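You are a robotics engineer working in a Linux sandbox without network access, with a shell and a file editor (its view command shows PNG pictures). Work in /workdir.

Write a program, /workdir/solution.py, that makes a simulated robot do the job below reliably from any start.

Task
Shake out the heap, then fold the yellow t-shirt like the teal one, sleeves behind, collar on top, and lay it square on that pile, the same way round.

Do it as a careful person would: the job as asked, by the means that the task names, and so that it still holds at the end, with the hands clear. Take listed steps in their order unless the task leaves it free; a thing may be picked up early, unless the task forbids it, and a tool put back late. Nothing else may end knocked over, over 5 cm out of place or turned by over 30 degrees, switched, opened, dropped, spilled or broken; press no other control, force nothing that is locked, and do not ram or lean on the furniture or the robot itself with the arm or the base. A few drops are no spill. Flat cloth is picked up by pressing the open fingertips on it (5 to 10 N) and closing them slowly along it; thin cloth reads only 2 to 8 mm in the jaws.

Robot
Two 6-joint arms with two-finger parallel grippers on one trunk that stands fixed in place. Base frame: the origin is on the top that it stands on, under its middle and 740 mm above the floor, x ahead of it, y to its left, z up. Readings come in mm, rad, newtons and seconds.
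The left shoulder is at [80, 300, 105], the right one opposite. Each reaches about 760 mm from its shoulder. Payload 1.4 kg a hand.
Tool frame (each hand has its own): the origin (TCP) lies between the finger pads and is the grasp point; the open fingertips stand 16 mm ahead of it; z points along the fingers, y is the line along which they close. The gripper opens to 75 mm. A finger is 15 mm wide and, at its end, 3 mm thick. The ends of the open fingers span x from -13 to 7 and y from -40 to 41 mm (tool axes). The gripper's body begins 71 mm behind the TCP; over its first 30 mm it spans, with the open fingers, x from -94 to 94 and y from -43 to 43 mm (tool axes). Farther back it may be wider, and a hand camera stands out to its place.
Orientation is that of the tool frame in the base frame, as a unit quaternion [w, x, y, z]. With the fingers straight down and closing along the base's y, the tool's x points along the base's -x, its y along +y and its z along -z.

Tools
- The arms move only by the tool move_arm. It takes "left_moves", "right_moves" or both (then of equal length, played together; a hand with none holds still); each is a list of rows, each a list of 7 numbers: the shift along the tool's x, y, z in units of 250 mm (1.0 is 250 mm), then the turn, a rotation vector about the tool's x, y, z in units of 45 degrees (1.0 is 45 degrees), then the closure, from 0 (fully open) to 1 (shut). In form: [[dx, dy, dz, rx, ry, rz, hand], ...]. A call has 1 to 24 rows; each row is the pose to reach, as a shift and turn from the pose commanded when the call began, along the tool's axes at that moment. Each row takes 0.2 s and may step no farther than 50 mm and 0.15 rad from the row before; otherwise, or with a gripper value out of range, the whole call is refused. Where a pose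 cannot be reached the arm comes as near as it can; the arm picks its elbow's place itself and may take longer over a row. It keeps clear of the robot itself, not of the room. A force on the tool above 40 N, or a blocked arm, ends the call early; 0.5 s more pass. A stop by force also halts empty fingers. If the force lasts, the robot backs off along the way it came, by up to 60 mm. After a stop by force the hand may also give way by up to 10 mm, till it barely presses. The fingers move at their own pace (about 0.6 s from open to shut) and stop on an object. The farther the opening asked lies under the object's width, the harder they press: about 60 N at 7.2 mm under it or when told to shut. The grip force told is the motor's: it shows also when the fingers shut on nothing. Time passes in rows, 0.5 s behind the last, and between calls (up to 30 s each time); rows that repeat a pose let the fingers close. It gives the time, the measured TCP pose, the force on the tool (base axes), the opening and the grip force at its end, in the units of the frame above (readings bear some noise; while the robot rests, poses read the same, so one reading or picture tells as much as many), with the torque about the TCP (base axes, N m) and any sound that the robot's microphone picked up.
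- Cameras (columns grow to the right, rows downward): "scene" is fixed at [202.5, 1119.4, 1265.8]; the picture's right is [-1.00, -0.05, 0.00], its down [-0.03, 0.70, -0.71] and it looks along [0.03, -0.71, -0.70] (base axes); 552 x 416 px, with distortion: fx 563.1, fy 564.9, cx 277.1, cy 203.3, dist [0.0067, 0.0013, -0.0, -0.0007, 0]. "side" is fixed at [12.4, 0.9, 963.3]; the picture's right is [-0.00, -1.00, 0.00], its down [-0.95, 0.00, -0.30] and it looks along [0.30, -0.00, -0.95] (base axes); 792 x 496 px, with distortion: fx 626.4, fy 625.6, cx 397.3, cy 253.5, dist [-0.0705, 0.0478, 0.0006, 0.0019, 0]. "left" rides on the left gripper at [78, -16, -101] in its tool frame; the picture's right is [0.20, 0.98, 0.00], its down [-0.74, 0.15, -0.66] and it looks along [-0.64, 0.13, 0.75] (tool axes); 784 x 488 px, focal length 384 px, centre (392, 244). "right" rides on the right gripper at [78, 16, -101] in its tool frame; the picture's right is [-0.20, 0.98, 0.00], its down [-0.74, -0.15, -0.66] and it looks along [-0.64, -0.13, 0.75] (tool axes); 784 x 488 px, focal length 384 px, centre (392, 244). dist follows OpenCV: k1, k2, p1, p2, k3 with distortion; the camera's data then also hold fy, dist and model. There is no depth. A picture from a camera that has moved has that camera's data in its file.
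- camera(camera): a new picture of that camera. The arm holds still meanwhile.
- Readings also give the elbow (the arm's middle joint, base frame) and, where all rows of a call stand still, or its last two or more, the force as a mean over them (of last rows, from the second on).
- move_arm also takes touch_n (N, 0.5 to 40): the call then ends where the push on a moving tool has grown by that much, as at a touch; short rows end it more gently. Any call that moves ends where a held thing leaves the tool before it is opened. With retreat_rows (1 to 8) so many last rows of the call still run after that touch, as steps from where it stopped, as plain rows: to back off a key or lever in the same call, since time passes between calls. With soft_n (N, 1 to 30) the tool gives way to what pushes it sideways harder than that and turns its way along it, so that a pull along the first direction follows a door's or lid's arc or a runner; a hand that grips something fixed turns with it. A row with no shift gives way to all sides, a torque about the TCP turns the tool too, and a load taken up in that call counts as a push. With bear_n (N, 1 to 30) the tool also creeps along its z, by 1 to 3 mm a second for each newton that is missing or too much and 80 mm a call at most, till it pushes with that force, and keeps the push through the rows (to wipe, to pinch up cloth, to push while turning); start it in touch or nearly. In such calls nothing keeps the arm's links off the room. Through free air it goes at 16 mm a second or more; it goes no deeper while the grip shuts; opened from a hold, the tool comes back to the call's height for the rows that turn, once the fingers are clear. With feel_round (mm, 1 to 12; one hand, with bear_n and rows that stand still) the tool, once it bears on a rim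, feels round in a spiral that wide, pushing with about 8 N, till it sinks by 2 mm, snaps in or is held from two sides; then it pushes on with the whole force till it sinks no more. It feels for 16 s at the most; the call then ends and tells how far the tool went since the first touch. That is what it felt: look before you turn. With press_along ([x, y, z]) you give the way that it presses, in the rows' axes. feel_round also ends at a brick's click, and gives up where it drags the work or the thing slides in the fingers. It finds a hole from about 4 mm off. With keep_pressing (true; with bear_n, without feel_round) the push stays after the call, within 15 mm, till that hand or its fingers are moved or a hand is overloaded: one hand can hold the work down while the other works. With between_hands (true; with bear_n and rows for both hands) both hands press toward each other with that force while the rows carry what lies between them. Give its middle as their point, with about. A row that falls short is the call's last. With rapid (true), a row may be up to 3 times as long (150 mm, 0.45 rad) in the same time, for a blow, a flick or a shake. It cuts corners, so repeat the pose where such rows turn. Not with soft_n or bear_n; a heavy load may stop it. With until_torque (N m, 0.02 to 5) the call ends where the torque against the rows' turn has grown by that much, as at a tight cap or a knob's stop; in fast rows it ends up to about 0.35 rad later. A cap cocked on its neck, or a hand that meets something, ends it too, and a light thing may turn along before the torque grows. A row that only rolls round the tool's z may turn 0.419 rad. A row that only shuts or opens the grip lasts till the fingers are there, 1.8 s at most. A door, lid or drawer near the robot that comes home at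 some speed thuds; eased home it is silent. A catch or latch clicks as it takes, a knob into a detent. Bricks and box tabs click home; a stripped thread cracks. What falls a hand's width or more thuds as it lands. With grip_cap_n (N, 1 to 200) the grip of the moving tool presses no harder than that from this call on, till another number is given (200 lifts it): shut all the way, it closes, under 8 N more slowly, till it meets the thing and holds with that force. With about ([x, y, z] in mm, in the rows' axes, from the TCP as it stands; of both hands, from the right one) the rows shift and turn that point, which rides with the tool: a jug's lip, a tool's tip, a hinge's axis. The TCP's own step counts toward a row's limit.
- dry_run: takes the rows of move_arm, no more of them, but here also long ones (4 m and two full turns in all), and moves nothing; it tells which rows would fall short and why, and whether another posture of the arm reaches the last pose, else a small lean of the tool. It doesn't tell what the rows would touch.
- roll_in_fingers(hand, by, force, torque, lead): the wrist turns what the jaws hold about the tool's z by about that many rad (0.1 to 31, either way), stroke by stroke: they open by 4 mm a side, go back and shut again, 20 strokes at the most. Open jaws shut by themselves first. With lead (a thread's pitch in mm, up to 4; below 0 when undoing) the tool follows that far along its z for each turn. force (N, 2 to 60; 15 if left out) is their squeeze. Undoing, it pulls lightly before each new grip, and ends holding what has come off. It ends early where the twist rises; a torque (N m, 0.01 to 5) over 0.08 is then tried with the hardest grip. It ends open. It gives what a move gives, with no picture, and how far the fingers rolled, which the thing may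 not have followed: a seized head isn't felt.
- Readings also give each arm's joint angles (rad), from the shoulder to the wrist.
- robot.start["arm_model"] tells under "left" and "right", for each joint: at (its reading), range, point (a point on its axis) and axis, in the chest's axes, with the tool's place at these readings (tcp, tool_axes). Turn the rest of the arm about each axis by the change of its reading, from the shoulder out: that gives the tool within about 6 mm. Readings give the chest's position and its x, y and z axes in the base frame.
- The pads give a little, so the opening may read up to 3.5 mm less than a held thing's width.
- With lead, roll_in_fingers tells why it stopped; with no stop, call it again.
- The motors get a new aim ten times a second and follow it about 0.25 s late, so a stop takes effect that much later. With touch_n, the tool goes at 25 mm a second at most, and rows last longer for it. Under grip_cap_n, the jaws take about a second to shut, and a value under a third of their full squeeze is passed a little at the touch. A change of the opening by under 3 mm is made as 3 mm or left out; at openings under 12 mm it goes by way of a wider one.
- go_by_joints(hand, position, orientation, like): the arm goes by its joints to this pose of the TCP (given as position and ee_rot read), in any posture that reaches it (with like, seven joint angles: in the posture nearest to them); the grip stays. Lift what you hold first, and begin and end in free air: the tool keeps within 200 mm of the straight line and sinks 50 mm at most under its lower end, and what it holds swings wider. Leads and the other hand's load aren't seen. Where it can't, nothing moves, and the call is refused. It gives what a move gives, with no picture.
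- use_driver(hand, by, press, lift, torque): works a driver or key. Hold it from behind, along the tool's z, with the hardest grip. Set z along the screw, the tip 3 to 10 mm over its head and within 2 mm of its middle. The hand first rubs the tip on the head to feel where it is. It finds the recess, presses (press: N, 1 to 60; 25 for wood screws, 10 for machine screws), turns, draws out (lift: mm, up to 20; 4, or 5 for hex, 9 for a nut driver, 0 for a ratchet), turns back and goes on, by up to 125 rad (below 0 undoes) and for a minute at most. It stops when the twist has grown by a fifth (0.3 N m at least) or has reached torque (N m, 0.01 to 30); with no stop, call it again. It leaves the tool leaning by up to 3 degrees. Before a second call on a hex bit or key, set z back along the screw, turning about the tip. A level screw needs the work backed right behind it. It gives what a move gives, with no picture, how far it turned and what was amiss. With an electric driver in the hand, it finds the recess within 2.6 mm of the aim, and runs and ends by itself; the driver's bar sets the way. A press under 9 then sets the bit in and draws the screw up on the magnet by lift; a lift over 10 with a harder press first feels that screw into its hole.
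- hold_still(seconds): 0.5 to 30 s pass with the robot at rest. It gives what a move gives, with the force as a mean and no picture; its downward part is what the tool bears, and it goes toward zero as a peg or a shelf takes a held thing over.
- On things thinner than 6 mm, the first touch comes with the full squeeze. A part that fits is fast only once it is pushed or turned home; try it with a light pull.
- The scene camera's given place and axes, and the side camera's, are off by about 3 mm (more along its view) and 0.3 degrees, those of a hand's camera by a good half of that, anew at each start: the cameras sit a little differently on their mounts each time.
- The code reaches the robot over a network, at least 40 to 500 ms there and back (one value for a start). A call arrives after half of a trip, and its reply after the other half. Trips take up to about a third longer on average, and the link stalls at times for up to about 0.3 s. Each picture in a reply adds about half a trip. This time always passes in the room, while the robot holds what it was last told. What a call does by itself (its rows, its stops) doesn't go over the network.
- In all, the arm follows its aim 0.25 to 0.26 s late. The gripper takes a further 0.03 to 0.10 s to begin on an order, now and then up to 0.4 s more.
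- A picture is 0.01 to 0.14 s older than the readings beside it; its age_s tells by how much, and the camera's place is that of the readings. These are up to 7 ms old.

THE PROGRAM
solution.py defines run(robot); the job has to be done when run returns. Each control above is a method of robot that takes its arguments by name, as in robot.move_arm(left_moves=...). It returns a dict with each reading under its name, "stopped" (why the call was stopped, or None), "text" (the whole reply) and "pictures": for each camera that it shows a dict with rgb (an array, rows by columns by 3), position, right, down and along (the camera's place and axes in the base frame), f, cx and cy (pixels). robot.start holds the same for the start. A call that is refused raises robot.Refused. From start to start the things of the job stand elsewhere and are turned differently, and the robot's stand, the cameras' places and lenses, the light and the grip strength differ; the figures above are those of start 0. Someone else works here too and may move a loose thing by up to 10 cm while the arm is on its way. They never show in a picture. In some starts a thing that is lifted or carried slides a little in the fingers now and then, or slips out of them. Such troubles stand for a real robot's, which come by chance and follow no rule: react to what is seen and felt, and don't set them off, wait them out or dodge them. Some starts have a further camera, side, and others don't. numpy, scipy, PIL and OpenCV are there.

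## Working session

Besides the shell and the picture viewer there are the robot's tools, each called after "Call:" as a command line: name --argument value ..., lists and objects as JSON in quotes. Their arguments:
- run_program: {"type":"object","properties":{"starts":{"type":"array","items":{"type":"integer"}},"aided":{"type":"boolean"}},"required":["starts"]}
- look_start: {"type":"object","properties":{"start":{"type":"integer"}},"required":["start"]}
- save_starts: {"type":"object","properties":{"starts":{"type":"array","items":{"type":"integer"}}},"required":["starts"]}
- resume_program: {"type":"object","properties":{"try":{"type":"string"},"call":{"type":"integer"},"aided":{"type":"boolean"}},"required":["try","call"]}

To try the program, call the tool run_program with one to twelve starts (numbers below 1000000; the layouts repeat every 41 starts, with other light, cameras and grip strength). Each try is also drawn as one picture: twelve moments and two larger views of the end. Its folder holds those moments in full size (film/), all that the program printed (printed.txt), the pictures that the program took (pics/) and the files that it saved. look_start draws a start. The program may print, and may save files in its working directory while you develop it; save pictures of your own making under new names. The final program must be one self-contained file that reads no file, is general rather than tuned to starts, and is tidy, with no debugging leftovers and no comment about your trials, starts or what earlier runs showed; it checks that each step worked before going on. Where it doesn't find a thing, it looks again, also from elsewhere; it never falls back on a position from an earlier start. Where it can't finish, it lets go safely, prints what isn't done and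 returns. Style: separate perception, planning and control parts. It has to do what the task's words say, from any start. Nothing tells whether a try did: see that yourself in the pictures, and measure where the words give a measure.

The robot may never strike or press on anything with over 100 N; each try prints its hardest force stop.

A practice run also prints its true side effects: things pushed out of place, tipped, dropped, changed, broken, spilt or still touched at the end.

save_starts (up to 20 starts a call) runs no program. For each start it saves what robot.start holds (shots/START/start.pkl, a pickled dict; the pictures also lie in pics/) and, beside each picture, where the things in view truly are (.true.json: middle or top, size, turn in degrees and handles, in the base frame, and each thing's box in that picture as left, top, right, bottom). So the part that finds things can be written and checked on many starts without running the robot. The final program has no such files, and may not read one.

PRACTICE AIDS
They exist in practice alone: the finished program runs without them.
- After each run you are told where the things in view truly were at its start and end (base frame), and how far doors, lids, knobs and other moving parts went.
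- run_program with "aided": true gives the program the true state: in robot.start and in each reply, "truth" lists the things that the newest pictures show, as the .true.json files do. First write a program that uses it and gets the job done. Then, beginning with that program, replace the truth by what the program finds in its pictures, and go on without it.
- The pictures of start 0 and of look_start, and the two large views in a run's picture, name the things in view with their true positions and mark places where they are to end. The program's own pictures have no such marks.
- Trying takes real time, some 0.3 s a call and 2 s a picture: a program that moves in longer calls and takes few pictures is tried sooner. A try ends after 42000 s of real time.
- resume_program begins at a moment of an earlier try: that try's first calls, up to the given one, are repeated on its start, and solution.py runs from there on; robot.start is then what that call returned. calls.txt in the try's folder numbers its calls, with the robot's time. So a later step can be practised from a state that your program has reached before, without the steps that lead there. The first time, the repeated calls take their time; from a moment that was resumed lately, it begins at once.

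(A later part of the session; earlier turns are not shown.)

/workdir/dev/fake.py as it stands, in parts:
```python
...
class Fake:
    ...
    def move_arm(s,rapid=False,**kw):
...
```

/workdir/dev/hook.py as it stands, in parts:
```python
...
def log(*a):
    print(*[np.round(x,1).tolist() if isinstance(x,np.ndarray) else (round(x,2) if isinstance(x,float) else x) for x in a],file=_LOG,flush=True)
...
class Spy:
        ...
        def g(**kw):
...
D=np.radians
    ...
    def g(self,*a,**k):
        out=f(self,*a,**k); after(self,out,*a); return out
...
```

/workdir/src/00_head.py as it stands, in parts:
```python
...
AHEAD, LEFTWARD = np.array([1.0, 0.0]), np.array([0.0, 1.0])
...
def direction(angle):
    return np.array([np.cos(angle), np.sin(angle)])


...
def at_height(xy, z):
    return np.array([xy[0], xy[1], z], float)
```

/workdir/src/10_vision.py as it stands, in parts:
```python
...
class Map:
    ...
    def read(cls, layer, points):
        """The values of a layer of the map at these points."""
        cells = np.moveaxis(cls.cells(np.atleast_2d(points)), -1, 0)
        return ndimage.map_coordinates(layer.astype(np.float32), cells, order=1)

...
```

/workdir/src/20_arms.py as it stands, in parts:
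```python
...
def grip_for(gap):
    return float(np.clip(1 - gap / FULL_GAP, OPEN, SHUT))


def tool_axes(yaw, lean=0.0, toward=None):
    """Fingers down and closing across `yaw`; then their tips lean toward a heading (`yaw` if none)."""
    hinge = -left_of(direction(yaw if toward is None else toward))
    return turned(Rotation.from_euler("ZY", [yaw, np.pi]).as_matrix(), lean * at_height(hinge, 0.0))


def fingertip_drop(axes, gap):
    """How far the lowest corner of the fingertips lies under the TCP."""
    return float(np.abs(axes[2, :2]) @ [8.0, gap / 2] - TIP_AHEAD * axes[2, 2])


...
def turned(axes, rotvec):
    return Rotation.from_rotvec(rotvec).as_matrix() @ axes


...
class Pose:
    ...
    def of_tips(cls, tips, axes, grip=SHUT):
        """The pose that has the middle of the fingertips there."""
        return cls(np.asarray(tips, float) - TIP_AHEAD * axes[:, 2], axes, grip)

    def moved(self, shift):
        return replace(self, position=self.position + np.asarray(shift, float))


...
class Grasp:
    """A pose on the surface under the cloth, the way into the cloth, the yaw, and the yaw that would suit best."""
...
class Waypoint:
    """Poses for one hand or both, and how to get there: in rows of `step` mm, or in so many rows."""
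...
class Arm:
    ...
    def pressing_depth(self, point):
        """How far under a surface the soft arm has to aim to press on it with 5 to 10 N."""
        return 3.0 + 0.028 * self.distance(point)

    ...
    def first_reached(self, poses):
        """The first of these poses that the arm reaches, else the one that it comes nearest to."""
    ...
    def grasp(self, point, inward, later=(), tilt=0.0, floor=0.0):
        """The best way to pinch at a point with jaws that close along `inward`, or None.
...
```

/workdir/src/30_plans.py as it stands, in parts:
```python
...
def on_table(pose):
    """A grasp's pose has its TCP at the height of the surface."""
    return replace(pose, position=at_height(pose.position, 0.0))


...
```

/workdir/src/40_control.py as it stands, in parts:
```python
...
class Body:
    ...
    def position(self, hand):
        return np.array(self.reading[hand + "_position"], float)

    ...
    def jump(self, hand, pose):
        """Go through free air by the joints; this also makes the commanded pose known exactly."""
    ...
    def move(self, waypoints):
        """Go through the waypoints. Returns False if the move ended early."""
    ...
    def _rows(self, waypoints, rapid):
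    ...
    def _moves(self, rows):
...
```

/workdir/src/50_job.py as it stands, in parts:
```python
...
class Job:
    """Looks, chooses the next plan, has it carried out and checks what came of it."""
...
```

```bash
cd /workdir && cat dev/hook.py dev/v1.py tmp/sum.sh tmp/end.py; ls runs | tail -14; ls runs/049_start114
```

```text
import os, time, json, pickle, sys, traceback
_LOG=open('log.txt','a')
def log(*a):
    print(*[np.round(x,1).tolist() if isinstance(x,np.ndarray) else (round(x,2) if isinstance(x,float) else x) for x in a],file=_LOG,flush=True)
START=int(''.join(c for c in os.getcwd().split('start')[-1].split('_')[0] if c.isdigit()) or 0)
class Spy:
    def __init__(s,r):
        s._r=r; s.start=r.start; s.Refused=r.Refused; s.n=0; s.truth=None; s.t0=time.time(); s._truth(r.start)
    def _truth(s,out):
        for t in out.get('truth') or []:
            if 'yellow' in t['name']: s.truth=t
    def __getattr__(s,name):
        f=getattr(s._r,name)
        def g(**kw):
            t=time.time()
            try: out=f(**kw)
            except Exception as e:
                log('REFUSED',name,str(e)[:300]); raise
            s.n+=1; s._truth(out)
            if name=='camera':
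                T=s.truth or {}
                log(f"#{s.n} t={out.get('time')} cam {kw['camera']} open={T.get('lies_open')} top={T.get('top_z')} own={T.get('own_corners')} neck={T.get('neck')}".replace('.0,',',').replace('.0]',']'))
            elif name!='dry_run':
                hs=[h for h in HANDS if h+'_moves' in kw or kw.get('hand')==h]
                log(f"#{s.n} t={out['time']} real {time.time()-t:.0f} {name} n={len(kw.get(hs[0]+'_moves',[])) if hs else 0}",*[f"| {h[0]} {np.round(out[h+'_position']).astype(int).tolist()} gap {out[h+'_finger_gap']}/{out[h+'_finger_force']:.0f} F {np.round(out[h+'_ft_force']).astype(int).tolist()}" for h in hs],out['stopped'] or '',*[l for l in out['text'].split('\n') if (':' not in l[:60] and not l.startswith('stopped') or 'sound' in l or 'short' in l) and 'joints allow' not in l])
            return out
        return g
def keep(name,rgb): cv2.imwrite(name+'.png',np.ascontiguousarray(rgb[...,::-1]))
D=np.radians
def _wrap(cls,name,after):
    f=getattr(cls,name)
    def g(self,*a,**k):
        out=f(self,*a,**k); after(self,out,*a); return out
    setattr(cls,name,g)
def _box(b): return None if b is None else f"mid {np.round(b.middle).tolist()} up {np.degrees(heading(b.up)):.0f} L {b.length:.0f} W {b.width:.0f} over {b.overhang:.0f}"
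_names={id(Cut.BODY):'BODY',id(Cut.HEM):'HEM',id(Cut.TOP):'TOP',id(Cut.FOLDED):'FOLDED'}
_wrap(Matcher,'fit',lambda s,p,part,*a: log('fit',_names.get(id(part)),p.score,p.origin,round(np.degrees(heading(p.up)))))
_wrap(Cloth,'box',lambda s,b,*a: log('box',_box(b)))
_wrap(Cloth,'folded_box',lambda s,b,*a: log('pile',_box(b)))
_wrap(Cloth,'has_moved',lambda s,m,*a: m and log('MOVED'))
_wrap(Hands,'hover',lambda s,ok,p: log('PLAN',p.name,ok,{h:(np.round(g.pose.position[:2]).tolist(),round(np.degrees(yaw_of(g.pose.axes))),round(np.degrees(np.arccos(min(1,-g.pose.axes[2,2]))))) for h,g in p.grasps.items()}))
_wrap(Hands,'pinch',lambda s,ok,p,*a: log('pinch',ok,[s.body.gap(h) for h in p.grasps]))
_wrap(Hands,'follow',lambda s,ok,p,*a: log('follow',ok,[s.body.gap(h) for h in p[-1].poses]))
_look=Job.look
def _logged_look(self,*a):
    c=_look(self,*a); log('LOOK'); return c
Job.look=_logged_look
_run=run
def run(robot):
    try: _run(Spy(robot))
    except Exception: log(traceback.format_exc()); raise
_init=Job.__init__
def _init2(self,robot):
    _init(self,robot)
    if robot.start['time']: self.cameras=['side','scene']
Job.__init__=_init2
def _profile(c,p):
    U=(c.points-p.origin)@p.up; V=(c.points-p.origin)@p.across
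    log('profile',p.origin,round(np.degrees(heading(p.up))),[(int(V[abs(U-u)<8].max()),int(V[abs(U-u)<8].min())) for u in (30,130,230,310,380) if (abs(U-u)<8).any()])
_refine=Matcher.refine
def _r(self,placing,part,stiffness=None):
    if stiffness is not None: return _refine(self,placing,part,stiffness)
    p=_refine(self,placing,part); _profile(self.rim,p); return p
Matcher.refine=_r
PICS=set(); _cur=[None]
_wrap(Hands,'hover',lambda s,ok,p: _cur.__setitem__(0,p.name))
_follow=Hands.follow
def _f(self,path):
    if _cur[0] in PICS:
        for h in path[-1].poses: self.body.picture(h)
    if _cur[0]=='lay' and 'lay' in PICS:
        if not _follow(self,path[:5]): return False
        self.body.picture('scene'); path=path[5:]
    ok=_follow(self,path)
    if _cur[0] in PICS: self.body.picture('scene' if _cur[0]=='lay' else 'left')
    return ok
Hands.follow=_f

def _pb(b): return (round(b.middle[0]),round(b.middle[1]),round(np.degrees(heading(-b.up))))
def _teal(job):
    T=getattr(job.body.robot,'_last',[])
    return [(t['name'].split()[1],np.round(t['centre'][:2]).tolist(),round(t['yaw']-90)) for t in T if 'folded' in t['name']]
_t=Spy._truth
def _tr(s,out):
    _t(s,out)
    if out.get('truth'): s._last=out['truth']
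Spy._truth=_tr
_wrap(Job,'look_left',lambda s,c,col,*a: (log('LOOK' if col is is_yellow else 'PILE'),log('TRUE',_teal(s))))
_wrap(Cloth,'strays_from',lambda s,o,p: (log('STRAYS',*map(float,o)),s.box(p.up)))
for _n in ('draw','push'): _wrap(Shifting,_n,lambda s,w,p,g,_n=_n: log('STROKE',_n,'from',_pb(p),'to',w and _pb(w[1]),'goal',_pb(g)))
_wrap(Job,'stack',lambda s,ok,*a: log('RES',ok))
_wrap(Job,'return_pile',lambda s,ok,*a: log('BACK',ok,_box(s.pile),_box(s.home)))
Job.ATTEMPTS=1; Job.SPREADING_STEPS=8; PICS.update(['lay'])
def _final(job):
    if job.home is not None:
        job.hands.survey('left',[np.minimum(job.pile.middle,(400,520))]); log('TRUE',_teal(job)); job.hands.park()
_do=Job.do
def _d(job):
    _do(job); _final(job)
Job.do=_d
_wu=Job.wind_up
def _w(job):
    _wu(job); _final(job)
Job.wind_up=_w
#!/bin/bash
for r in runs/$1*; do echo "== ${r#runs/} $(grep -E '^PLAN' $r/log.txt | awk '{printf "%s%s ", $2, ($3=="False"?"!":"")}')"; grep -E "pinch False|follow False|passed its|short by|Error|MOVED|RES|STRAYS|BACK|left the tool" $r/log.txt | sed -E 's/real [0-9]+ move_arm//; s/the force on the tool passed its limit at/F/; s/\(the readings.*//; s/out of reach, approached as far as the arm can//' | cut -c1-${2:-190} | head -${3:-5}; done
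import sys; sys.path.insert(0,'/workdir/dev')
from view import *
ims=[]
for r in runs(sys.argv[1]):
    S=shots(r); k=[i for i,o in enumerate(S) if o['plan'].startswith('lay') and o['kind']=='LOOK']
    if not k: continue
    o=S[k[0]]; ims.append(draw(o,0.9,xr=(150,480),yr=(100,430),z=58))
    o=S[k[0]-1]; ims.append(draw(o,0.9,xr=(150,480),yr=(100,430),z=58))
save('/workdir/tmp/a.png',tile(ims,4))
047_start112
048_start3
049_start113
049_start114
049_start115
049_start116
049_start117
049_start118
049_start119
049_start120
049_start121
049_start122
049_start123
049_start124
calls.txt
film
film.png
log.txt
pics
printed.txt
solution.py
```

```bash
cd /workdir && for s in 113 116 117 120 115 119 122 124 118; do echo "=== $s"; grep -n -B3 -A2 -E "passed its|follow False" runs/049_start$s/log.txt | sed -E 's/real [0-9]+ move_arm//; s/the force on the tool passed its limit at/F/; s/\(the readings.*//' | cut -c1-260 | head -9; done
```

```text
=== 113
116-PLAN half True {'left': ([136.0, 103.0], -106, 29), 'right': ([129.0, -69.0], 101, 29)}
117-#69 t=None cam side open=0.55 top=49.0 own=[[127, -18, 11], [129, 58, 14], [458, 35, 22], [469, -1, 11]] neck=[547, -8, -12]
118-#70 t=172.4  n=16 | l [156, 105, 28] gap 0.0/36 F [0, -1, -2] | r [151, -72, 28] gap 1.9/52 F [-1, 0, -3] 
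119:#71 t=175.4  n=16 | l [120, 108, 23] gap 7.8/0 F [0, 1, 5] stopped in row 12 (left hand): F 46 N 
120-pinch False [7.8, 1.9]
121-#72 t=176.7  n=3 | l [106, 112, 25] gap 44.8/0 F [-4, 1, 4] 
=== 116
116-PLAN half True {'left': ([172.0, 65.0], -109, 29), 'right': ([141.0, -52.0], 98, 29)}
117-#69 t=None cam side open=0.51 top=57.0 own=[[148, -15, 26], [153, 22, 32], [435, -22, 17], [502, -81, 5]] neck=[552, -22, -21]
118-#70 t=198.8  n=16 | l [190, 63, 27] gap 2.2/16 F [-1, 0, -2] | r [158, -59, 30] gap 0.0/39 F [0, -1, 0] 
119:#71 t=202.5  n=16 | r [125, -56, 28] gap 0.0/0 F [-1, -1, 2] stopped in row 14 (right hand): F 45 N 
120-pinch False [2.2, 0.0]
121-#72 t=204.1  n=3 | r [117, -59, 30] gap 44.7/0 F [-1, 0, 0] 
=== 117
117-#70 t=171.8  n=9 | l [137, 40, 84] gap 46.4/0 F [0, 0, 1] | r [131, -94, 80] gap 47.5/0 F [1, 1, 1] 
118-PLAN half True {'left': ([137.0, 41.0], -103, 29), 'right': ([130.0, -95.0], 103, 29)}
119-#71 t=None cam side open=0.53 top=34.0 own=[[139, -49, 15], [147, 17, 30], [485, 21, 16], [484, -40, 19]] neck=[547, -17, -15]
120:#72 t=175.1  n=16 | l [139, 31, 25] gap 1.9/56 F [2, -1, 1] | r [112, -100, 28] gap 1.1/56 F [1, -1, 2] stopped in row 13 (right hand): F 44 N 
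121-pinch False [1.9, 1.1]
122-#73 t=176.0  n=2 | l [135, 49, 33] gap 1.9/56 F [1, 0, -2] | r [130, -104, 32] gap 1.1/56 F [1, -1, -2] 
=== 120
118-#70 t=None cam side open=0.52 top=39.0 own=[[151, -19, 23], [151, 40, 16], [469, -1, 5], [463, -25, 22]] neck=[551, -5, -23]
119-#71 t=209.6  n=16 | l [160, 82, 28] gap 0.0/44 F [-1, 2, -1] | r [168, -74, 27] gap 1.3/59 F [-1, 0, -2] 
120-#72 t=213.8  n=16 | l [152, 83, 24] gap 0.0/46 F [-6, 2, 4] 
121:#73 t=217.2  n=16 | l [144, 80, 24] gap 10.9/0 F [-1, 2, 3] stopped in row 13 (left hand): F 47 N 
122-pinch False [10.9, 1.3]
123-#74 t=218.8  n=3 | l [132, 84, 26] gap 45.2/0 F [-3, 2, 3] 
=== 115
194-#114 t=282.8  n=10 | l [198, 31, 81] gap 46.2/0 F [0, -2, 1] | r [225, -135, 81] gap 46.8/0 F [2, 1, 1] 
195-PLAN lay True {'left': ([196.0, 34.0], -99, 30), 'right': ([223.0, -136.0], 110, 30)}
196-#115 t=None cam side open=0.31 top=50.0 own=[[398, -69, 19], [367, -1, 20], [297, -45, 17], [352, -37, 11]] neck=[427, -33, 2]
197:#116 t=285.7  n=16 | l [189, 33, 26] gap 19.2/1 F [1, 1, 0] | r [228, -131, 23] gap 19.4/2 F [-1, 0, 0] stopped in row 11 (right hand): F 40 N 
198-pinch False [19.2, 19.4]
199-#117 t=286.9  n=3 | l [195, 32, 30] gap 45.1/0 F [1, 0, 0] | r [228, -133, 25] gap 44.5/0 F [-1, 0, -1] 
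=== 119
193-#113 t=284.1  n=9 | l [212, 28, 79] gap 48.3/0 F [3, -2, 0] | r [214, -149, 82] gap 47.4/0 F [2, 0, 2] 
194-PLAN lay True {'left': ([211.0, 29.0], -103, 30), 'right': ([213.0, -150.0], 106, 30)}
195-#114 t=None cam side open=0.32 top=64.0 own=[[366, -58, 35], [373, -22, 15], [336, -42, 6], [350, -82, 5]] neck=[430, -55, 2]
196:#115 t=287.5  n=16 | l [192, 32, 27] gap 0.0/40 F [-1, 1, 4] | r [194, -155, 25] gap 12.0/0 F [1, 1, 2] stopped in row 12 (right hand): F 51 N 
197-pinch False [0.0, 12.0]
198-#116 t=288.8  n=3 | l [205, 27, 32] gap 44.4/0 F [0, 0, 0] | r [205, -150, 29] gap 44.9/0 F [1, 0, 0] 
=== 122
180-#105 t=255.5  n=10 | l [213, 29, 80] gap 48.0/0 F [1, -2, 1] | r [197, -137, 81] gap 47.0/0 F [1, 1, 1] 
181-PLAN lay True {'left': ([211.0, 32.0], -110, 30), 'right': ([197.0, -136.0], 100, 30)}
182-#106 t=None cam side open=0.3 top=42.0 own=[[368, -120, 13], [379, -21, 31], [328, -44, 12], [355, -67, 16]] neck=[424, -51, 2]
183:#107 t=258.8  n=16 | l [232, 14, 26] gap 8.0/21 F [1, -2, 1] | r [207, -127, 25] gap 5.2/28 F [1, 0, 3] stopped in row 13 (right hand): F 41 N 
184-pinch False [8.0, 5.2]
185-#108 t=259.8  n=1 | l [208, 34, 34] gap 8.0/21 F [1, 0, -1] | r [193, -137, 35] gap 4.5/58 F [0, -1, -2] 
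=== 124
178-#103 t=270.7  n=9 | l [213, 34, 80] gap 47.0/0 F [2, -1, 1] | r [218, -132, 82] gap 48.0/0 F [1, 0, 1] 
179-PLAN lay True {'left': ([213.0, 34.0], -105, 30), 'right': ([216.0, -133.0], 105, 30)}
180-#104 t=None cam side open=0.31 top=46.0 own=[[393, -90, 15], [384, -1, 13], [330, -48, 13], [358, -47, 11]] neck=[435, -51, 2]
181:#105 t=274.4  n=16 | l [217, 27, 26] gap 4.8/24 F [0, 0, 1] | r [240, -121, 25] gap 6.7/34 F [2, 1, 1] stopped in row 12 (left hand): F 40 N 
182-pinch False [4.8, 6.7]
183-#106 t=275.6  n=1 | l [210, 37, 33] gap 4.2/58 F [0, 0, -1] | r [212, -134, 36] gap 6.7/34 F [-1, -1, -1] 
=== 118
185-#108 t=None cam left open=0.32 top=44.0 own=[[366, -105, 22], [365, 36, 16], [349, -27, 14], [391, -47, 10]] neck=[453, -23, 2]
186-#109 t=None cam right open=0.32 top=44.0 own=[[366, -105, 22], [365, 36, 16], [349, -27, 14], [391, -47, 10]] neck=[453, -23, 2]
187-#110 t=273.9  n=22 | l [204, 222, 298] gap 4.5/54 F [1, 1, 0] | r [220, 53, 302] gap 6.8/28 F [1, 5, 4] stopped in row 20 (left hand): the arm was blocked (forearm on something outside); the commanded pose is now the measured one the left forearm leant on 
188:follow False [4.5, 6.8]
189-#111 t=276.0  n=7 | l [203, 26, 52] gap 4.3/53 F [0, 0, 2] | r [222, -138, 48] gap 6.8/28 F [0, 1, 0] 
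190-#112 t=278.2  n=7 | l [176, 31, 111] gap 33.5/0 F [-1, 0, -2] | r [200, -146, 112] gap 36.0/0 F [1, 1, -2] 
```

```bash
cd /workdir && grep -h -E "STROKE|BACK" runs/049_start*/log.txt | cut -c1-160 | head -40; cat dev/view.py | head -80
```

```text
STROKE draw from (274, 355, 7) to (372, 176, 0) goal (372, 176, 0)
STROKE push from (353, 181, 1) to None goal (274, 355, 7)
BACK False mid [353.0, 181.0] up -179 L 229 W 189 over 0 mid [274.0, 355.0] up -173 L 229 W 189 over 0
STROKE draw from (206, 563, 4) to (372, 176, 0) goal (372, 176, 0)
STROKE draw from (355, 195, -4) to (372, 176, 0) goal (372, 176, 0)
STROKE push from (362, 177, -2) to None goal (206, 563, 4)
BACK False mid [362.0, 177.0] up 178 L 229 W 189 over 0 mid [206.0, 563.0] up -176 L 229 W 189 over 0
STROKE draw from (294, 420, 23) to (372, 176, 0) goal (372, 176, 0)
STROKE push from (355, 172, 5) to None goal (294, 420, 23)
BACK False mid [355.0, 172.0] up -175 L 229 W 189 over 0 mid [294.0, 420.0] up -157 L 229 W 189 over 0
STROKE draw from (205, 529, 14) to (372, 176, 0) goal (372, 176, 0)
STROKE draw from (360, 196, -5) to (372, 176, 0) goal (372, 176, 0)
STROKE push from (363, 176, -2) to None goal (205, 529, 14)
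BACK False mid [363.0, 176.0] up 178 L 229 W 189 over 0 mid [205.0, 529.0] up -166 L 229 W 189 over 0
STROKE draw from (290, 433, 10) to (372, 176, 0) goal (372, 176, 0)
STROKE push from (361, 176, -1) to None goal (290, 433, 10)
BACK False mid [361.0, 176.0] up 179 L 229 W 189 over 0 mid [290.0, 433.0] up -170 L 229 W 189 over 0
STROKE draw from (230, 477, -7) to (372, 176, 0) goal (372, 176, 0)
STROKE push from (358, 180, 1) to None goal (230, 477, -7)
BACK False mid [358.0, 180.0] up -179 L 229 W 189 over 0 mid [230.0, 477.0] up 173 L 229 W 189 over 0
STROKE draw from (242, 492, 4) to (372, 176, 0) goal (372, 176, 0)
STROKE push from (356, 172, 10) to None goal (242, 492, 4)
BACK False mid [356.0, 172.0] up -170 L 229 W 189 over 0 mid [242.0, 492.0] up -176 L 229 W 189 over 0
STROKE draw from (334, 399, -23) to (372, 176, 0) goal (372, 176, 0)
STROKE push from (366, 180, -1) to None goal (334, 399, -23)
BACK False mid [366.0, 180.0] up 179 L 229 W 189 over 0 mid [334.0, 399.0] up 157 L 229 W 189 over 0
"""python3 dev/view.py RUNGLOB COLS [slice] [res] [kind]: the parked looks of tries, labelled with the plan before each"""
import sys,re,os; sys.path.insert(0,'/workdir/dev')
from util import *
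def shots(run):
    fs=[f for f in sorted(glob.glob(f'{run}/pics/*_side.png')) if not os.path.basename(f).startswith('000')]
    L=open(f'{run}/log.txt').read().split('\n'); out=[]; plan='start'
    for i,l in enumerate(L):
        if l.startswith('PLAN'): plan=l.split()[1]
        if l.startswith(('pinch False','follow False','MOVED')) or (l.startswith('PLAN') and l.split()[2]=='False'): plan+='!'+l[0]
        m=re.match(r'#(\d+) .*cam side open=(\S+) top=(\S+) own=(.*) neck=(.*)',l)
        if m: out.append(dict(n=int(m[1]),own=eval(m[4]),neck=eval(m[5]),plan=plan,kind=L[i+1].split(' ')[0] if L[i+1][:4] in('LOOK','PILE') else 'hover'))
    for f,o in zip(fs[len(fs)-len(out):],out): o['f']=f; o['run']=run.split('start')[-1]
    return out
def draw(o,res,xr=(70,590),yr=(-400,290),z=5):
    im=ortho(loadpic(o['f']),z=z,xr=xr,yr=yr,res=res).copy()
    if o['own']:
        for p,c in zip(o['own']+[o['neck']],[(255,0,0)]*2+[(0,0,255)]*2+[(0,160,0)]): cv2.circle(im,(int((yr[1]-p[1])/res),int((xr[1]-p[0])/res)),3,c,1,cv2.LINE_AA)
    cv2.putText(im,f"{o['run']} #{o['n']} {o['plan']}",(2,11),0,0.42,(0,0,0),1,cv2.LINE_AA); return im
def runs(pat): return [r for p in pat.split(',') for r in sorted(glob.glob(f'/workdir/runs/{p}')) if os.path.exists(r+'/log.txt')]
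if __name__=='__main__':
    n=int(sys.argv[2]); sl=eval('slice('+sys.argv[3]+')'); res=float(sys.argv[4]); ims=[]
    for run in runs(sys.argv[1]):
        S=[o for o in shots(run) if o['kind']=='LOOK']
        if len(sys.argv)>5:
            k=[i for i,o in enumerate(S) if o['plan'].startswith(('side','corner','sleeve'))]
            row=[draw(o,res,yr=(-250,250)) for o in (S[k[0]-1:] if k else [])[sl]]
        else: row=[draw(o,res) for o in S[sl]]
        ims+=row
        if len(sys.argv)<=6:
            while row and len(ims)%n: ims.append(np.zeros_like(row[0]))
    save('/workdir/tmp/a.png',tile(ims,n))
```

```bash
cd /workdir && grep -E "forearm" runs/049_start118/log.txt | cut -c150-700; cat runs/049_start118/printed.txt | head -5; sed -i 's/xr=(150,480),yr=(100,430)/xr=(190,540),yr=(0,350)/g' tmp/end.py && python3 tmp/end.py "049_start114,049_start121,049_start123"
```

```text
: the arm was blocked (forearm on something outside); the commanded pose is now the measured one the left forearm leant on something, up to 16 N
Not done: the yellow t-shirt doesn't lie neatly on the pile (the attempts are used up).
```

View /workdir/tmp/a.png

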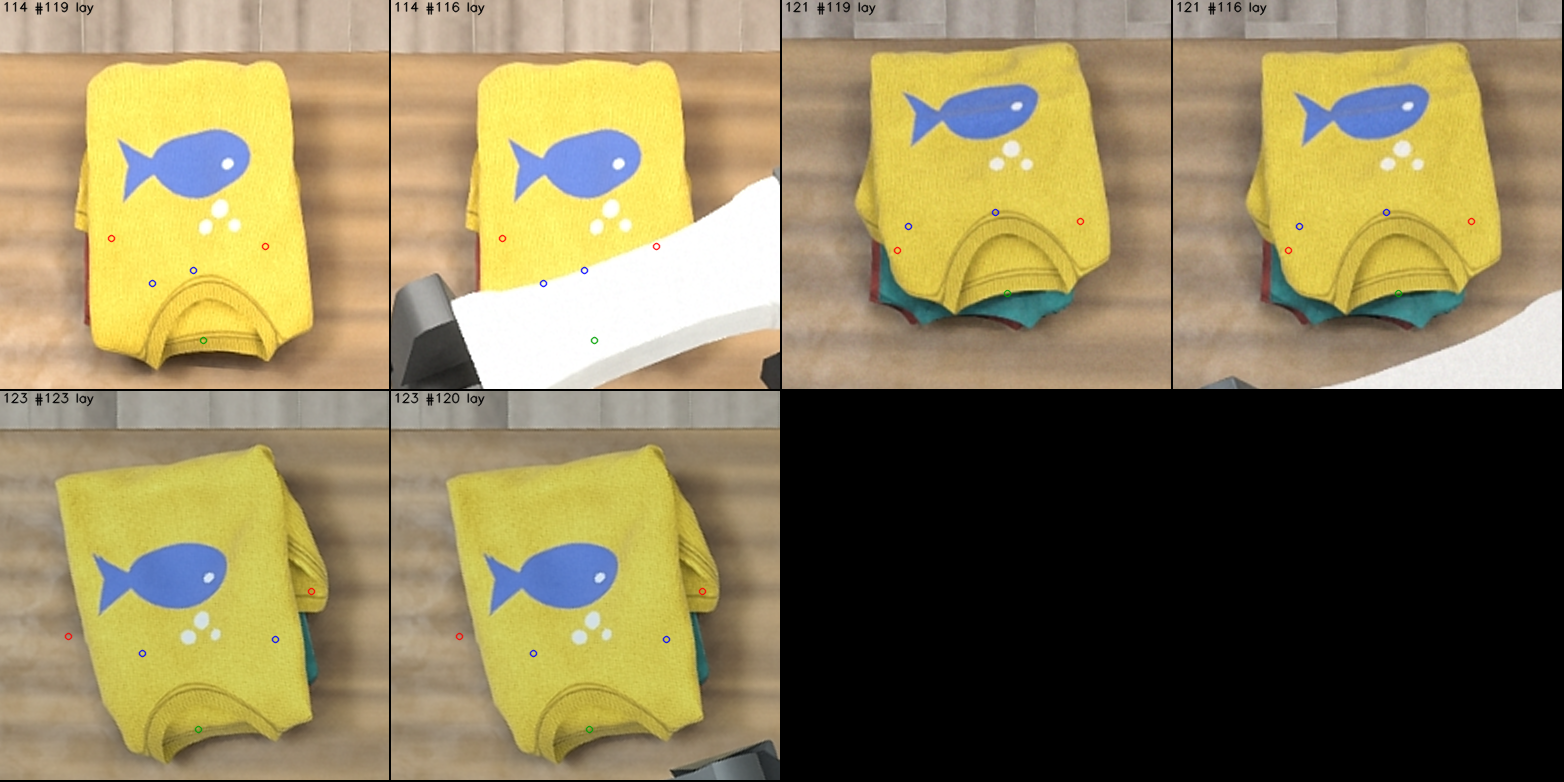

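```bash
cd /workdir && for s in 114 121 123 115 118 119 122 124; do echo "== $s"; grep -E "^box|^PLAN (half|fetch|lay)|^pinch" runs/049_start$s/log.txt | awk '/^box/{p=1} p' | sed -E 's/ \{.*//' | tr '\n' ';' | sed 's/PLAN //g; s/True//g; s/box mid //g'; echo; done; cat dev/drylib.py | head -40; cat dev/mk.sh
```

```text
== 114
[343.0, -9.0] up -0 L 420 W 184 over 5;half ;pinch  [3.8, 2.0];[435.0, -8.0] up -0 L 218 W 188 over 2;fetch ;pinch  [3.5];[315.0, -52.0] up 0 L 246 W 184 over 6;[315.0, -52.0] up 0 L 245 W 184 over 6;lay ;pinch  [6.4, 5.8];[348.0, 174.0] up -178 L 270 W 197 over 9;
== 121
[351.0, -6.0] up 0 L 413 W 188 over 3;half ;pinch  [3.0, 6.5];[461.0, -8.0] up 0 L 208 W 188 over 2;fetch ;pinch  [5.1];[322.0, -50.0] up 0 L 231 W 183 over 5;[322.0, -50.0] up 0 L 232 W 182 over 5;lay ;pinch  [6.5, 7.3];[379.0, 167.0] up -175 L 231 W 210 over 13;
== 123
[334.0, -21.0] up -0 L 428 W 199 over 1;half ;pinch  [3.5, 1.6];[429.0, -23.0] up -1 L 231 W 199 over 3;fetch ;pinch  [3.1];[331.0, -44.0] up 5 L 256 W 194 over 4;[331.0, -43.0] up 4 L 256 W 195 over 4;lay ;pinch  [6.2, 5.5];[349.0, 169.0] up -169 L 263 W 214 over 7;
== 115
[346.0, 4.0] up -0 L 417 W 199 over 4;half ;pinch  [2.7, 3.1];[446.0, 1.0] up 0 L 207 W 198 over 3;fetch ;pinch  [5.8];[316.0, -40.0] up 6 L 237 W 196 over 2;[315.0, -40.0] up 6 L 237 W 196 over 2;lay ;pinch False [19.2, 19.4];
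== 118
[341.0, 3.0] up 0 L 416 W 202 over 2;half ;pinch  [2.0, 2.5];[435.0, 6.0] up 0 L 225 W 208 over 2;fetch ;pinch  [3.6];[322.0, -42.0] up 7 L 258 W 197 over 4;[322.0, -39.0] up 8 L 259 W 197 over 4;lay ;pinch  [4.7, 7.0];
== 119
[355.0, -13.0] up -1 L 401 W 189 over 5;half ;pinch  [2.8, 1.8];[450.0, -15.0] up -5 L 202 W 205 over 4;fetch ;pinch  [3.7];[321.0, -54.0] up 1 L 240 W 200 over 3;[321.0, -54.0] up 1 L 240 W 200 over 3;lay ;pinch False [0.0, 12.0];
== 122
[346.0, -21.0] up -5 L 416 W 190 over 2;half ;pinch  [3.5, 2.0];[445.0, -28.0] up -9 L 207 W 192 over 4;fetch ;pinch  [3.5];[312.0, -61.0] up -5 L 237 W 189 over 3;[312.0, -61.0] up -5 L 237 W 189 over 3;lay ;pinch False [8.0, 5.2];
== 124
[342.0, 11.0] up -0 L 423 W 200 over 4;half ;pinch  [3.5, 2.9];[438.0, 8.0] up -0 L 220 W 197 over 1;fetch ;pinch  [3.8];[325.0, -49.0] up 0 L 243 W 188 over 5;[325.0, -49.0] up 0 L 242 W 188 over 5;lay ;pinch False [4.8, 6.7];
import re
def fake_cloth(poly):
    c=Cloth.__new__(Cloth); m=np.zeros(Map.SHAPE,np.uint8); cv2.fillPoly(m,[np.round(Map.cells(poly))[:,::-1].astype(np.int32)],1)
    c.mask=m>0; c.seen=np.ones(Map.SHAPE,bool); c.points=Map.points(np.argwhere(c.mask)); return c
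def dry(b,way):
    rows=[]; now=dict(b.pose)
    hs=[h for h in HANDS if any(h in w.poses for w in way)]
    for w in way:
        now={h:b.arms[h].nearest(w.poses.get(h,now[h]))[1] for h in hs}; rows.append(now)
    t=b.robot._r.dry_run(**b._moves(rows[:24]))['text']
    m=re.search(r'(left|right) hand would fall short: row ([\d, ]+) \(row \d+: (.*?); short by ([\d.]+)',t)
    bad=[h[0]+str(i+1) for i,w in enumerate(way) for h,p in w.poses.items() if b.arms[h].nearest(p)[2][0]>2 or b.arms[h].nearest(p)[2][1]>0.06]
    return (f"{m[1][0]}{m[2].replace(' ','')}{'A' if 'other' in m[3] else 'B' if 'body' in m[3] else 'R'}{float(m[4]):.0f}" if m else 'ok')+('*'+bad[0] if bad else '')
def whole(H,plan):
    p=H._pinch_way(plan,list(plan.grasps),0)
    above=Waypoint({h:g.pose.moved([0,0,plan.hover]) for h,g in plan.grasps.items()})
    last=plan.path[-1].poses
    rel=[Waypoint({h:last[h].moved(at_height(np.asarray(plan.away[h]),z)) for h in last}) for z in (4,75)]
    return [above,p[2],p[5],p[-1]]+plan.path[1::2]+rel+plan.retreat
def exact(b,way):
    b.move(way)
    for h in HANDS: b.jump(h,b.pose[h])
def rot(a): return np.array([direction(D(a)),left_of(direction(D(a)))]).T
#!/bin/bash
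cd /workdir; cat src/*.py dev/hook.py "$@" > solution.py; python3 -m py_compile solution.py; date
```

```bash
cd /workdir && cat > dev/e30.py <<'EOF'
def trial(job,point,tilt,dep=(1,1),yaw=102,lean=28,side_draw=0.0,bear=None,slow=1,bite=47.0,draw=23.5):
    b=job.body; arm=b.arms['left']; up=AHEAD
    axes=turned(tool_axes(-D(yaw),D(lean),-np.pi/2),-D(tilt)*np.array([0,1.,0]))
    pose=on_table(Pose.of_tips(at_height(point,0),axes)); d0=arm.pressing_depth(point)
    def at(h,closed,drawn,dp,rows=1):
        gap=bite*(1-closed)
        return Waypoint({'left':replace(pose.moved([drawn*draw,drawn*side_draw,fingertip_drop(axes,gap)-dp*d0+h]),grip=grip_for(gap))},rows=rows)
    b.move([at(80,0,0,0)]); b.jump('left',b.pose['left'])
    b.move([at(36,0,0,1,3),at(0,0,0,1,5)])
    z0=b.position('left')[2]-fingertip_drop(axes,bite); f0=b.reading['left_ft_force'][2]
    m=lambda p: dep[0]+(dep[1]-dep[0])*p
    way=[at(0,0,0.15,m(0)),at(0,0.3,0.45,m(.3),slow),at(0,0.6,0.8,m(.6),slow),at(0,1,1,m(1),slow),at(0,1,1,m(1)),at(0,1,1,m(1))]
    if bear:
        rows=b._rows(way,False); b.reading=b.robot.move_arm(**b._moves(rows),bear_n=bear,press_along=(axes.T@[0,0,-1.]).tolist()); ok=not b.reading['stopped']; b.pose.update(rows[-1])
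    else: ok=b.move(way)
    p=b.position('left'); F=b.reading['left_ft_force']; want=way[-1].poses['left'].position
    out=f"{'' if ok else 'STOP'}{want[0]-p[0]:.0f}/{p[2]-fingertip_drop(axes,0):.0f}/{np.hypot(F[0],F[1]):.0f},{F[2]:.0f}"
    b.move([Waypoint({'left':replace(b.pose['left'].moved([0,0,50]),grip=grip_for(bite))},rows=3)])
    return out,z0,f0
V={'A t11':dict(tilt=11),'B t6':dict(tilt=6),'C t0':dict(tilt=0),'D t-5':dict(tilt=-5),'E half':dict(tilt=6,dep=(.5,.5)),'F fade':dict(tilt=6,dep=(.6,0)),
 'G bear':dict(tilt=6,bear=3,slow=3),'H side':dict(tilt=6,side_draw=18),'J y90':dict(tilt=11,yaw=90),'K lean10':dict(tilt=10,lean=10),'L slow':dict(tilt=6,slow=3),'M zero':dict(tilt=6,dep=(.2,.2))}
def _do(job):
    for name,kw in V.items():
        R=[trial(job,np.array(p,float),**kw) for p in ((140,90),(213,35),(213,140))]
        log('V',name.ljust(9),*[f"{o:>16} ({z:.0f},{f:.0f})" for o,z,f in R])
Job.do=_do
EOF
dev/mk.sh dev/e30.py
```

```text
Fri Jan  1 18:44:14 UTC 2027
```

Call:
run_program --starts '[113,116,119,124]' --aided true

```text
start 113: the program ran to its end; ended at 271 s after 180 calls; force stops 2, the hardest at 50 N; side effects: none; picture: runs/050_start113/film.png
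truly, at the start (base frame, mm): yellow t-shirt middle [333.0, -221.0, 32.0], its own corners (two of the hem, then the upper outer ends) [[254.0, -225.0, 1.0], [326.0, -216.0, 1.0], [382.0, -319.0, 1.0], [278.0, -144.0, 1.0]], the middle of its top edge [417.0, -243.0, 5.0], 20% lying open; folded teal t-shirt middle [351.0, 460.0, 31.0], turned 89.0 degrees; folded red t-shirt middle [353.0, 459.0, 10.0], turned 86.0 degrees
truly, at the end (base frame, mm): yellow t-shirt middle [333.0, -221.0, 32.0], its own corners (two of the hem, then the upper outer ends) [[254.0, -225.0, 1.0], [326.0, -216.0, 1.0], [382.0, -319.0, 1.0], [278.0, -144.0, 1.0]], the middle of its top edge [417.0, -243.0, 5.0], 20% lying open; folded red t-shirt middle [353.0, 459.0, 10.0], turned 86.0 degrees; folded teal t-shirt middle [351.0, 460.0, 31.0], turned 89.0 degrees
The yellow t-shirt lies folded on the pile.

start 116: the program ran to its end; ended at 324 s after 180 calls; force stops 3, the hardest at 47 N; side effects: none; picture: runs/050_start116/film.png
truly, at the start (base frame, mm): yellow t-shirt middle [327.0, -139.0, 32.0], its own corners (two of the hem, then the upper outer ends) [[406.0, -135.0, 1.0], [334.0, -144.0, 1.0], [278.0, -41.0, 1.0], [382.0, -216.0, 1.0]], the middle of its top edge [243.0, -117.0, 5.0], 21% lying open; folded red t-shirt middle [232.0, 532.0, 10.0], turned 70.0 degrees; folded teal t-shirt middle [230.0, 536.0, 31.0], turned 73.0 degrees
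truly, at the end (base frame, mm): yellow t-shirt middle [327.0, -139.0, 32.0], its own corners (two of the hem, then the upper outer ends) [[406.0, -135.0, 1.0], [334.0, -144.0, 1.0], [278.0, -41.0, 1.0], [382.0, -216.0, 1.0]], the middle of its top edge [243.0, -117.0, 5.0], 21% lying open; folded red t-shirt middle [232.0, 532.0, 10.0], turned 70.0 degrees; folded teal t-shirt middle [230.0, 536.0, 31.0], turned 73.0 degrees
The yellow t-shirt lies folded on the pile.

start 119: the program ran to its end; ended at 277 s after 180 calls; force stops 2, the hardest at 47 N; side effects: none; picture: runs/050_start119/film.png
truly, at the start (base frame, mm): yellow t-shirt middle [333.0, -121.0, 32.0], its own corners (two of the hem, then the upper outer ends) [[254.0, -125.0, 1.0], [326.0, -116.0, 1.0], [382.0, -219.0, 1.0], [278.0, -44.0, 1.0]], the middle of its top edge [417.0, -143.0, 5.0], 20% lying open; folded red t-shirt middle [204.0, 522.0, 10.0], turned 101.0 degrees; folded teal t-shirt middle [203.0, 531.0, 31.0], turned 104.0 degrees
truly, at the end (base frame, mm): yellow t-shirt middle [333.0, -121.0, 32.0], its own corners (two of the hem, then the upper outer ends) [[254.0, -125.0, 1.0], [326.0, -116.0, 1.0], [382.0, -219.0, 1.0], [278.0, -44.0, 1.0]], the middle of its top edge [417.0, -143.0, 5.0], 20% lying open; folded red t-shirt middle [204.0, 522.0, 10.0], turned 101.0 degrees; folded teal t-shirt middle [203.0, 531.0, 31.0], turned 104.0 degrees
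The yellow t-shirt lies folded on the pile.

start 124: the program ran to its end; ended at 303 s after 180 calls; force stops 2, the hardest at 44 N; side effects: none; picture: runs/050_start124/film.png
truly, at the start (base frame, mm): yellow t-shirt middle [333.0, -221.0, 32.0], its own corners (two of the hem, then the upper outer ends) [[254.0, -225.0, 1.0], [326.0, -216.0, 1.0], [382.0, -319.0, 1.0], [278.0, -144.0, 1.0]], the middle of its top edge [417.0, -243.0, 5.0], 20% lying open; folded teal t-shirt middle [330.0, 400.0, 31.0], turned 66.0 degrees; folded red t-shirt middle [332.0, 391.0, 10.0], turned 64.0 degrees
truly, at the end (base frame, mm): yellow t-shirt middle [333.0, -221.0, 32.0], its own corners (two of the hem, then the upper outer ends) [[254.0, -225.0, 1.0], [326.0, -216.0, 1.0], [382.0, -319.0, 1.0], [278.0, -144.0, 1.0]], the middle of its top edge [417.0, -243.0, 5.0], 20% lying open; folded red t-shirt middle [332.0, 391.0, 10.0], turned 64.0 degrees; folded teal t-shirt middle [330.0, 400.0, 31.0], turned 66.0 degrees
The yellow t-shirt lies folded on the pile.
```

```bash
cd /workdir && for s in 113 116 119 124; do echo == $s; grep "^V" runs/050_start$s/log.txt; done
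```

```text
== 113
V A t11         STOP44/7/2,1 (5,19)       41/2/18,27 (6,18)     STOP44/6/0,1 (5,18)
V B t6            40/3/16,29 (5,19)       40/2/14,22 (5,16)       41/1/13,26 (5,16)
V C t0             21/2/9,19 (5,17)        21/3/9,15 (4,14)        21/1/9,18 (3,12)
V D t-5             2/4/6,15 (5,17)         2/3/5,10 (4,13)         1/2/4,12 (3,14)
V E half          37/3/12,20 (5,18)       37/4/13,17 (5,17)       41/1/11,23 (5,16)
V F fade          38/4/10,16 (5,19)       37/4/10,12 (5,16)       41/2/11,18 (5,18)
V G bear            16/6/6,5 (5,20)         25/5/5,4 (5,16)         32/4/9,6 (4,16)
V H side          41/3/11,18 (5,20)       41/4/10,17 (5,16)       42/1/12,21 (4,17)
V J y90       STOP24/11/4,12 (6,13)       42/2/14,22 (5,16)       40/1/15,29 (4,18)
V K lean10        39/4/13,22 (4,16)       36/3/12,17 (4,13)       41/1/14,24 (4,14)
V L slow          36/3/14,26 (5,18)       37/3/13,22 (5,16)       36/1/13,28 (4,16)
V M zero          35/3/12,17 (6,19)       31/4/10,13 (5,16)       39/1/11,20 (4,17)
== 116
V A t11         STOP40/9/2,1 (5,21)     STOP30/8/1,1 (7,19)     STOP45/8/1,4 (6,19)
V B t6            38/5/15,27 (6,20)       38/3/15,24 (7,19)       41/3/15,30 (6,18)
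V C t0            31/4/13,24 (7,18)       32/5/10,17 (7,16)        26/2/8,20 (6,17)
V D t-5            14/4/8,19 (6,20)        14/6/7,12 (6,17)         8/4/6,15 (5,16)
V E half          33/5/15,24 (7,21)       29/6/12,18 (7,18)       39/3/13,24 (6,21)
V F fade          27/5/11,17 (6,20)       27/7/10,11 (7,17)       39/3/11,19 (6,19)
V G bear             3/7/3,5 (6,20)         13/7/5,3 (7,17)          9/7/5,5 (6,18)
V H side          40/5/13,21 (6,21)       39/6/11,21 (7,18)       40/4/13,24 (6,20)
V J y90       STOP25/12/5,15 (8,15)       37/4/15,23 (7,19)       39/3/17,31 (7,20)
V K lean10        31/3/13,21 (3,15)       32/2/11,16 (3,11)       37/1/13,23 (3,14)
V L slow          38/5/17,29 (7,20)       40/3/14,23 (7,18)       40/3/14,30 (5,18)
V M zero          22/5/10,16 (6,20)       24/6/10,16 (7,18)       36/3/12,21 (6,20)
== 119
V A t11         STOP43/9/1,0 (7,23)       41/4/17,29 (9,22)     STOP44/6/1,3 (6,20)
V B t6            34/4/16,30 (7,23)       40/3/14,24 (7,19)       37/1/14,28 (6,19)
V C t0             17/4/9,20 (6,19)        14/5/8,16 (5,16)        13/3/7,17 (4,12)
V D t-5            -1/6/6,15 (7,18)         0/5/5,11 (7,15)        -2/3/4,13 (4,16)
V E half          38/4/15,25 (6,22)       39/6/11,19 (7,17)       38/2/12,22 (6,18)
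V F fade          37/5/13,17 (6,20)       37/6/12,13 (7,19)       36/3/11,18 (6,17)
V G bear             9/9/5,5 (7,21)         20/8/6,5 (7,16)        12/7/2,-0 (6,18)
V H side          38/5/12,22 (7,21)       39/6/10,19 (7,19)       39/1/11,22 (5,17)
V J y90       STOP23/13/5,15 (9,14)       42/3/15,24 (8,19)       36/2/15,28 (6,20)
V K lean10        39/3/13,23 (4,13)       36/4/11,18 (5,12)       40/2/13,25 (5,16)
V L slow          31/4/14,28 (7,22)       35/4/14,22 (8,19)       32/2/12,25 (5,17)
V M zero          37/5/13,20 (7,21)       32/6/11,15 (8,19)        38/2/9,20 (6,18)
== 124
V A t11        STOP27/5/1,-0 (3,19)       24/2/13,20 (4,16)     STOP26/8/2,2 (3,17)
V B t6            33/1/14,24 (4,18)       35/2/12,20 (3,15)      39/-0/13,25 (3,15)
V C t0             21/1/9,17 (3,16)        20/2/8,13 (2,12)        19/1/8,17 (1,12)
V D t-5             2/2/6,13 (3,15)          2/2/4,9 (3,14)        -1/1/3,10 (2,14)
V E half          24/1/11,18 (3,16)       25/3/10,13 (3,15)       35/0/12,20 (3,14)
V F fade           22/4/9,12 (3,16)         23/3/8,8 (3,15)       35/2/10,16 (3,15)
V G bear            12/4/6,4 (3,17)         17/4/5,6 (3,14)         18/3/6,6 (3,15)
V H side          35/3/11,16 (3,17)        32/3/9,14 (3,15)       39/0/11,19 (3,14)
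V J y90        STOP24/8/4,10 (3,12)       32/3/14,20 (3,16)       38/0/14,26 (3,17)
V K lean10        30/2/12,17 (2,13)       23/1/10,12 (2,11)       34/0/11,22 (2,13)
V L slow          35/1/14,23 (4,16)       36/2/13,21 (3,14)      36/-0/13,25 (3,15)
V M zero          28/2/12,14 (3,17)         19/3/8,9 (3,15)       34/1/10,17 (3,14)
```

```bash
cd /workdir && python3 - <<'EOF'
s=open('dev/e30.py').read()
i=s.index("V={")
s=s[:i]+'''
def general(job,hand,g,bite,bear=None,slow=1,dep=1.0):
    b=job.body; arm=b.arms[hand]; pose=g.pose; axes=pose.axes; d0=arm.pressing_depth(pose.position)*dep
    def at(h,closed,drawn,rows=1):
        gap=bite*(1-closed)
        return Waypoint({hand:replace(pose.moved(at_height(drawn*bite/2*g.inward,fingertip_drop(axes,gap)-d0+h)),grip=grip_for(gap))},rows=rows)
    b.move([replace(at(80,0,0),swing=True,rows=0)]); b.jump(hand,b.pose[hand])
    b.move([at(36,0,0,3),at(0,0,0,5)])
    z0=b.position(hand)[2]-fingertip_drop(axes,bite); f0=b.reading[hand+'_ft_force'][2]
    way=[at(-2,0,0.15),at(0,0.3,0.45,slow),at(-2,0.6,0.8,slow),at(0,1,1,slow),at(0,1,1),at(0,1,1)]
    if bear:
        rows=b._rows(way,False); b.reading=b.robot.move_arm(**b._moves(rows),bear_n=bear,press_along=(axes.T@[0,0,-1.]).tolist()); ok=not b.reading['stopped']; b.pose.update(rows[-1])
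    else: ok=b.move(way)
    p=b.position(hand); F=b.reading[hand+'_ft_force']; want=way[-1].poses[hand].position
    out=f"{'' if ok else 'STOP'}{(want-p)[:2]@g.inward:.0f}/{p[2]-fingertip_drop(axes,0):.0f}/{np.hypot(F[0],F[1]):.0f},{F[2]:.0f}"
    b.move([Waypoint({hand:replace(b.pose[hand].moved([0,0,70]),grip=grip_for(bite))},rows=3)])
    return out,z0,f0
V={'t0 d.4':dict(tilt=0,dep=(.4,.4)),'t0 d0':dict(tilt=0,dep=(0,0)),'t-3 d.4':dict(tilt=-3,dep=(.4,.4)),'t0 bear3':dict(tilt=0,dep=(.4,.4),bear=3,slow=3),'t0 bear6':dict(tilt=0,dep=(.4,.4),bear=6,slow=3),'t3 bear2':dict(tilt=3,dep=(.4,.4),bear=2,slow=4),'t0 bear3 f':dict(tilt=0,dep=(.4,.4),bear=3,slow=1),
 't-6 y114':dict(tilt=-6,yaw=114,dep=(.4,.4)),'t-6 y114b':dict(tilt=-6,yaw=114,dep=(.4,.4),bear=3,slow=3)}
def _do(job):
    for name,kw in V.items():
        R=[trial(job,np.array(p,float),**kw) for p in ((140,90),(213,35),(213,140))]
        log('V',name.ljust(11),*[f"{o:>16} ({z:.0f},{f:.0f})" for o,z,f in R])
    arm=job.body.arms['left']
    inward=direction(-D(125)); sleeve=arm.grasp(np.array([500.,185.]),inward,[((470.,20.),D(65))],D(8))
    out=np.array([0,-1.])
    corner=Grasp(on_table(arm.first_reached(Pose.of_tips([160,-120,8.],tool_axes(0,D(l),-np.pi/2)) for l in range(-8,12))),-out)
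    fetch=arm.grasp(np.array([335.,10.]),AHEAD,tilt=D(12))
    for name,kw in (('plain',{}),('bear4',dict(bear=4,slow=2)),('half',dict(dep=0.5))):
        R=[general(job,'left',g,44.,**kw) for g in (sleeve,corner,fetch)]
        log('V',name.ljust(11),*[f"{o:>16} ({z:.0f},{f:.0f})" for o,z,f in R])
Job.do=_do
'''
open('dev/e31.py','w').write(s)
EOF
dev/mk.sh dev/e31.py
```

```text
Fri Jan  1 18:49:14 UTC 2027
```

Call:
run_program --starts '[113,124,115]' --aided true

```text
start 113: the program ran to its end; ended at 297 s after 180 calls; force stops 0; side effects: none; picture: runs/051_start113/film.png
truly, at the start (base frame, mm): yellow t-shirt middle [333.0, -221.0, 32.0], its own corners (two of the hem, then the upper outer ends) [[254.0, -225.0, 1.0], [326.0, -216.0, 1.0], [382.0, -319.0, 1.0], [278.0, -144.0, 1.0]], the middle of its top edge [417.0, -243.0, 5.0], 20% lying open; folded teal t-shirt middle [351.0, 460.0, 31.0], turned 89.0 degrees; folded red t-shirt middle [353.0, 459.0, 10.0], turned 86.0 degrees
truly, at the end (base frame, mm): yellow t-shirt middle [333.0, -221.0, 32.0], its own corners (two of the hem, then the upper outer ends) [[254.0, -225.0, 1.0], [326.0, -216.0, 1.0], [382.0, -319.0, 1.0], [278.0, -144.0, 1.0]], the middle of its top edge [417.0, -243.0, 5.0], 20% lying open; folded red t-shirt middle [353.0, 459.0, 10.0], turned 86.0 degrees; folded teal t-shirt middle [351.0, 460.0, 31.0], turned 89.0 degrees
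The yellow t-shirt lies folded on the pile.

start 124: the program ran to its end; ended at 329 s after 180 calls; force stops 0; side effects: none; picture: runs/051_start124/film.png
truly, at the start (base frame, mm): yellow t-shirt middle [333.0, -221.0, 32.0], its own corners (two of the hem, then the upper outer ends) [[254.0, -225.0, 1.0], [326.0, -216.0, 1.0], [382.0, -319.0, 1.0], [278.0, -144.0, 1.0]], the middle of its top edge [417.0, -243.0, 5.0], 20% lying open; folded teal t-shirt middle [330.0, 400.0, 31.0], turned 66.0 degrees; folded red t-shirt middle [332.0, 391.0, 10.0], turned 64.0 degrees
truly, at the end (base frame, mm): yellow t-shirt middle [333.0, -221.0, 32.0], its own corners (two of the hem, then the upper outer ends) [[254.0, -225.0, 1.0], [326.0, -216.0, 1.0], [382.0, -319.0, 1.0], [278.0, -144.0, 1.0]], the middle of its top edge [417.0, -243.0, 5.0], 20% lying open; folded red t-shirt middle [332.0, 391.0, 10.0], turned 64.0 degrees; folded teal t-shirt middle [330.0, 400.0, 31.0], turned 66.0 degrees
The yellow t-shirt lies folded on the pile.

start 115: the program ran to its end; ended at 289 s after 180 calls; force stops 0; side effects: none; picture: runs/051_start115/film.png
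truly, at the start (base frame, mm): yellow t-shirt middle [327.0, -139.0, 32.0], its own corners (two of the hem, then the upper outer ends) [[406.0, -135.0, 1.0], [334.0, -144.0, 1.0], [278.0, -41.0, 1.0], [382.0, -216.0, 1.0]], the middle of its top edge [243.0, -117.0, 5.0], 21% lying open; folded red t-shirt middle [205.0, 560.0, 10.0], turned 91.0 degrees; folded teal t-shirt middle [205.0, 565.0, 31.0], turned 93.0 degrees
truly, at the end (base frame, mm): yellow t-shirt middle [327.0, -140.0, 31.0], its own corners (two of the hem, then the upper outer ends) [[406.0, -135.0, 1.0], [334.0, -144.0, 1.0], [278.0, -41.0, 1.0], [382.0, -216.0, 1.0]], the middle of its top edge [243.0, -117.0, 5.0], 21% lying open
The yellow t-shirt lies folded on the pile.
```

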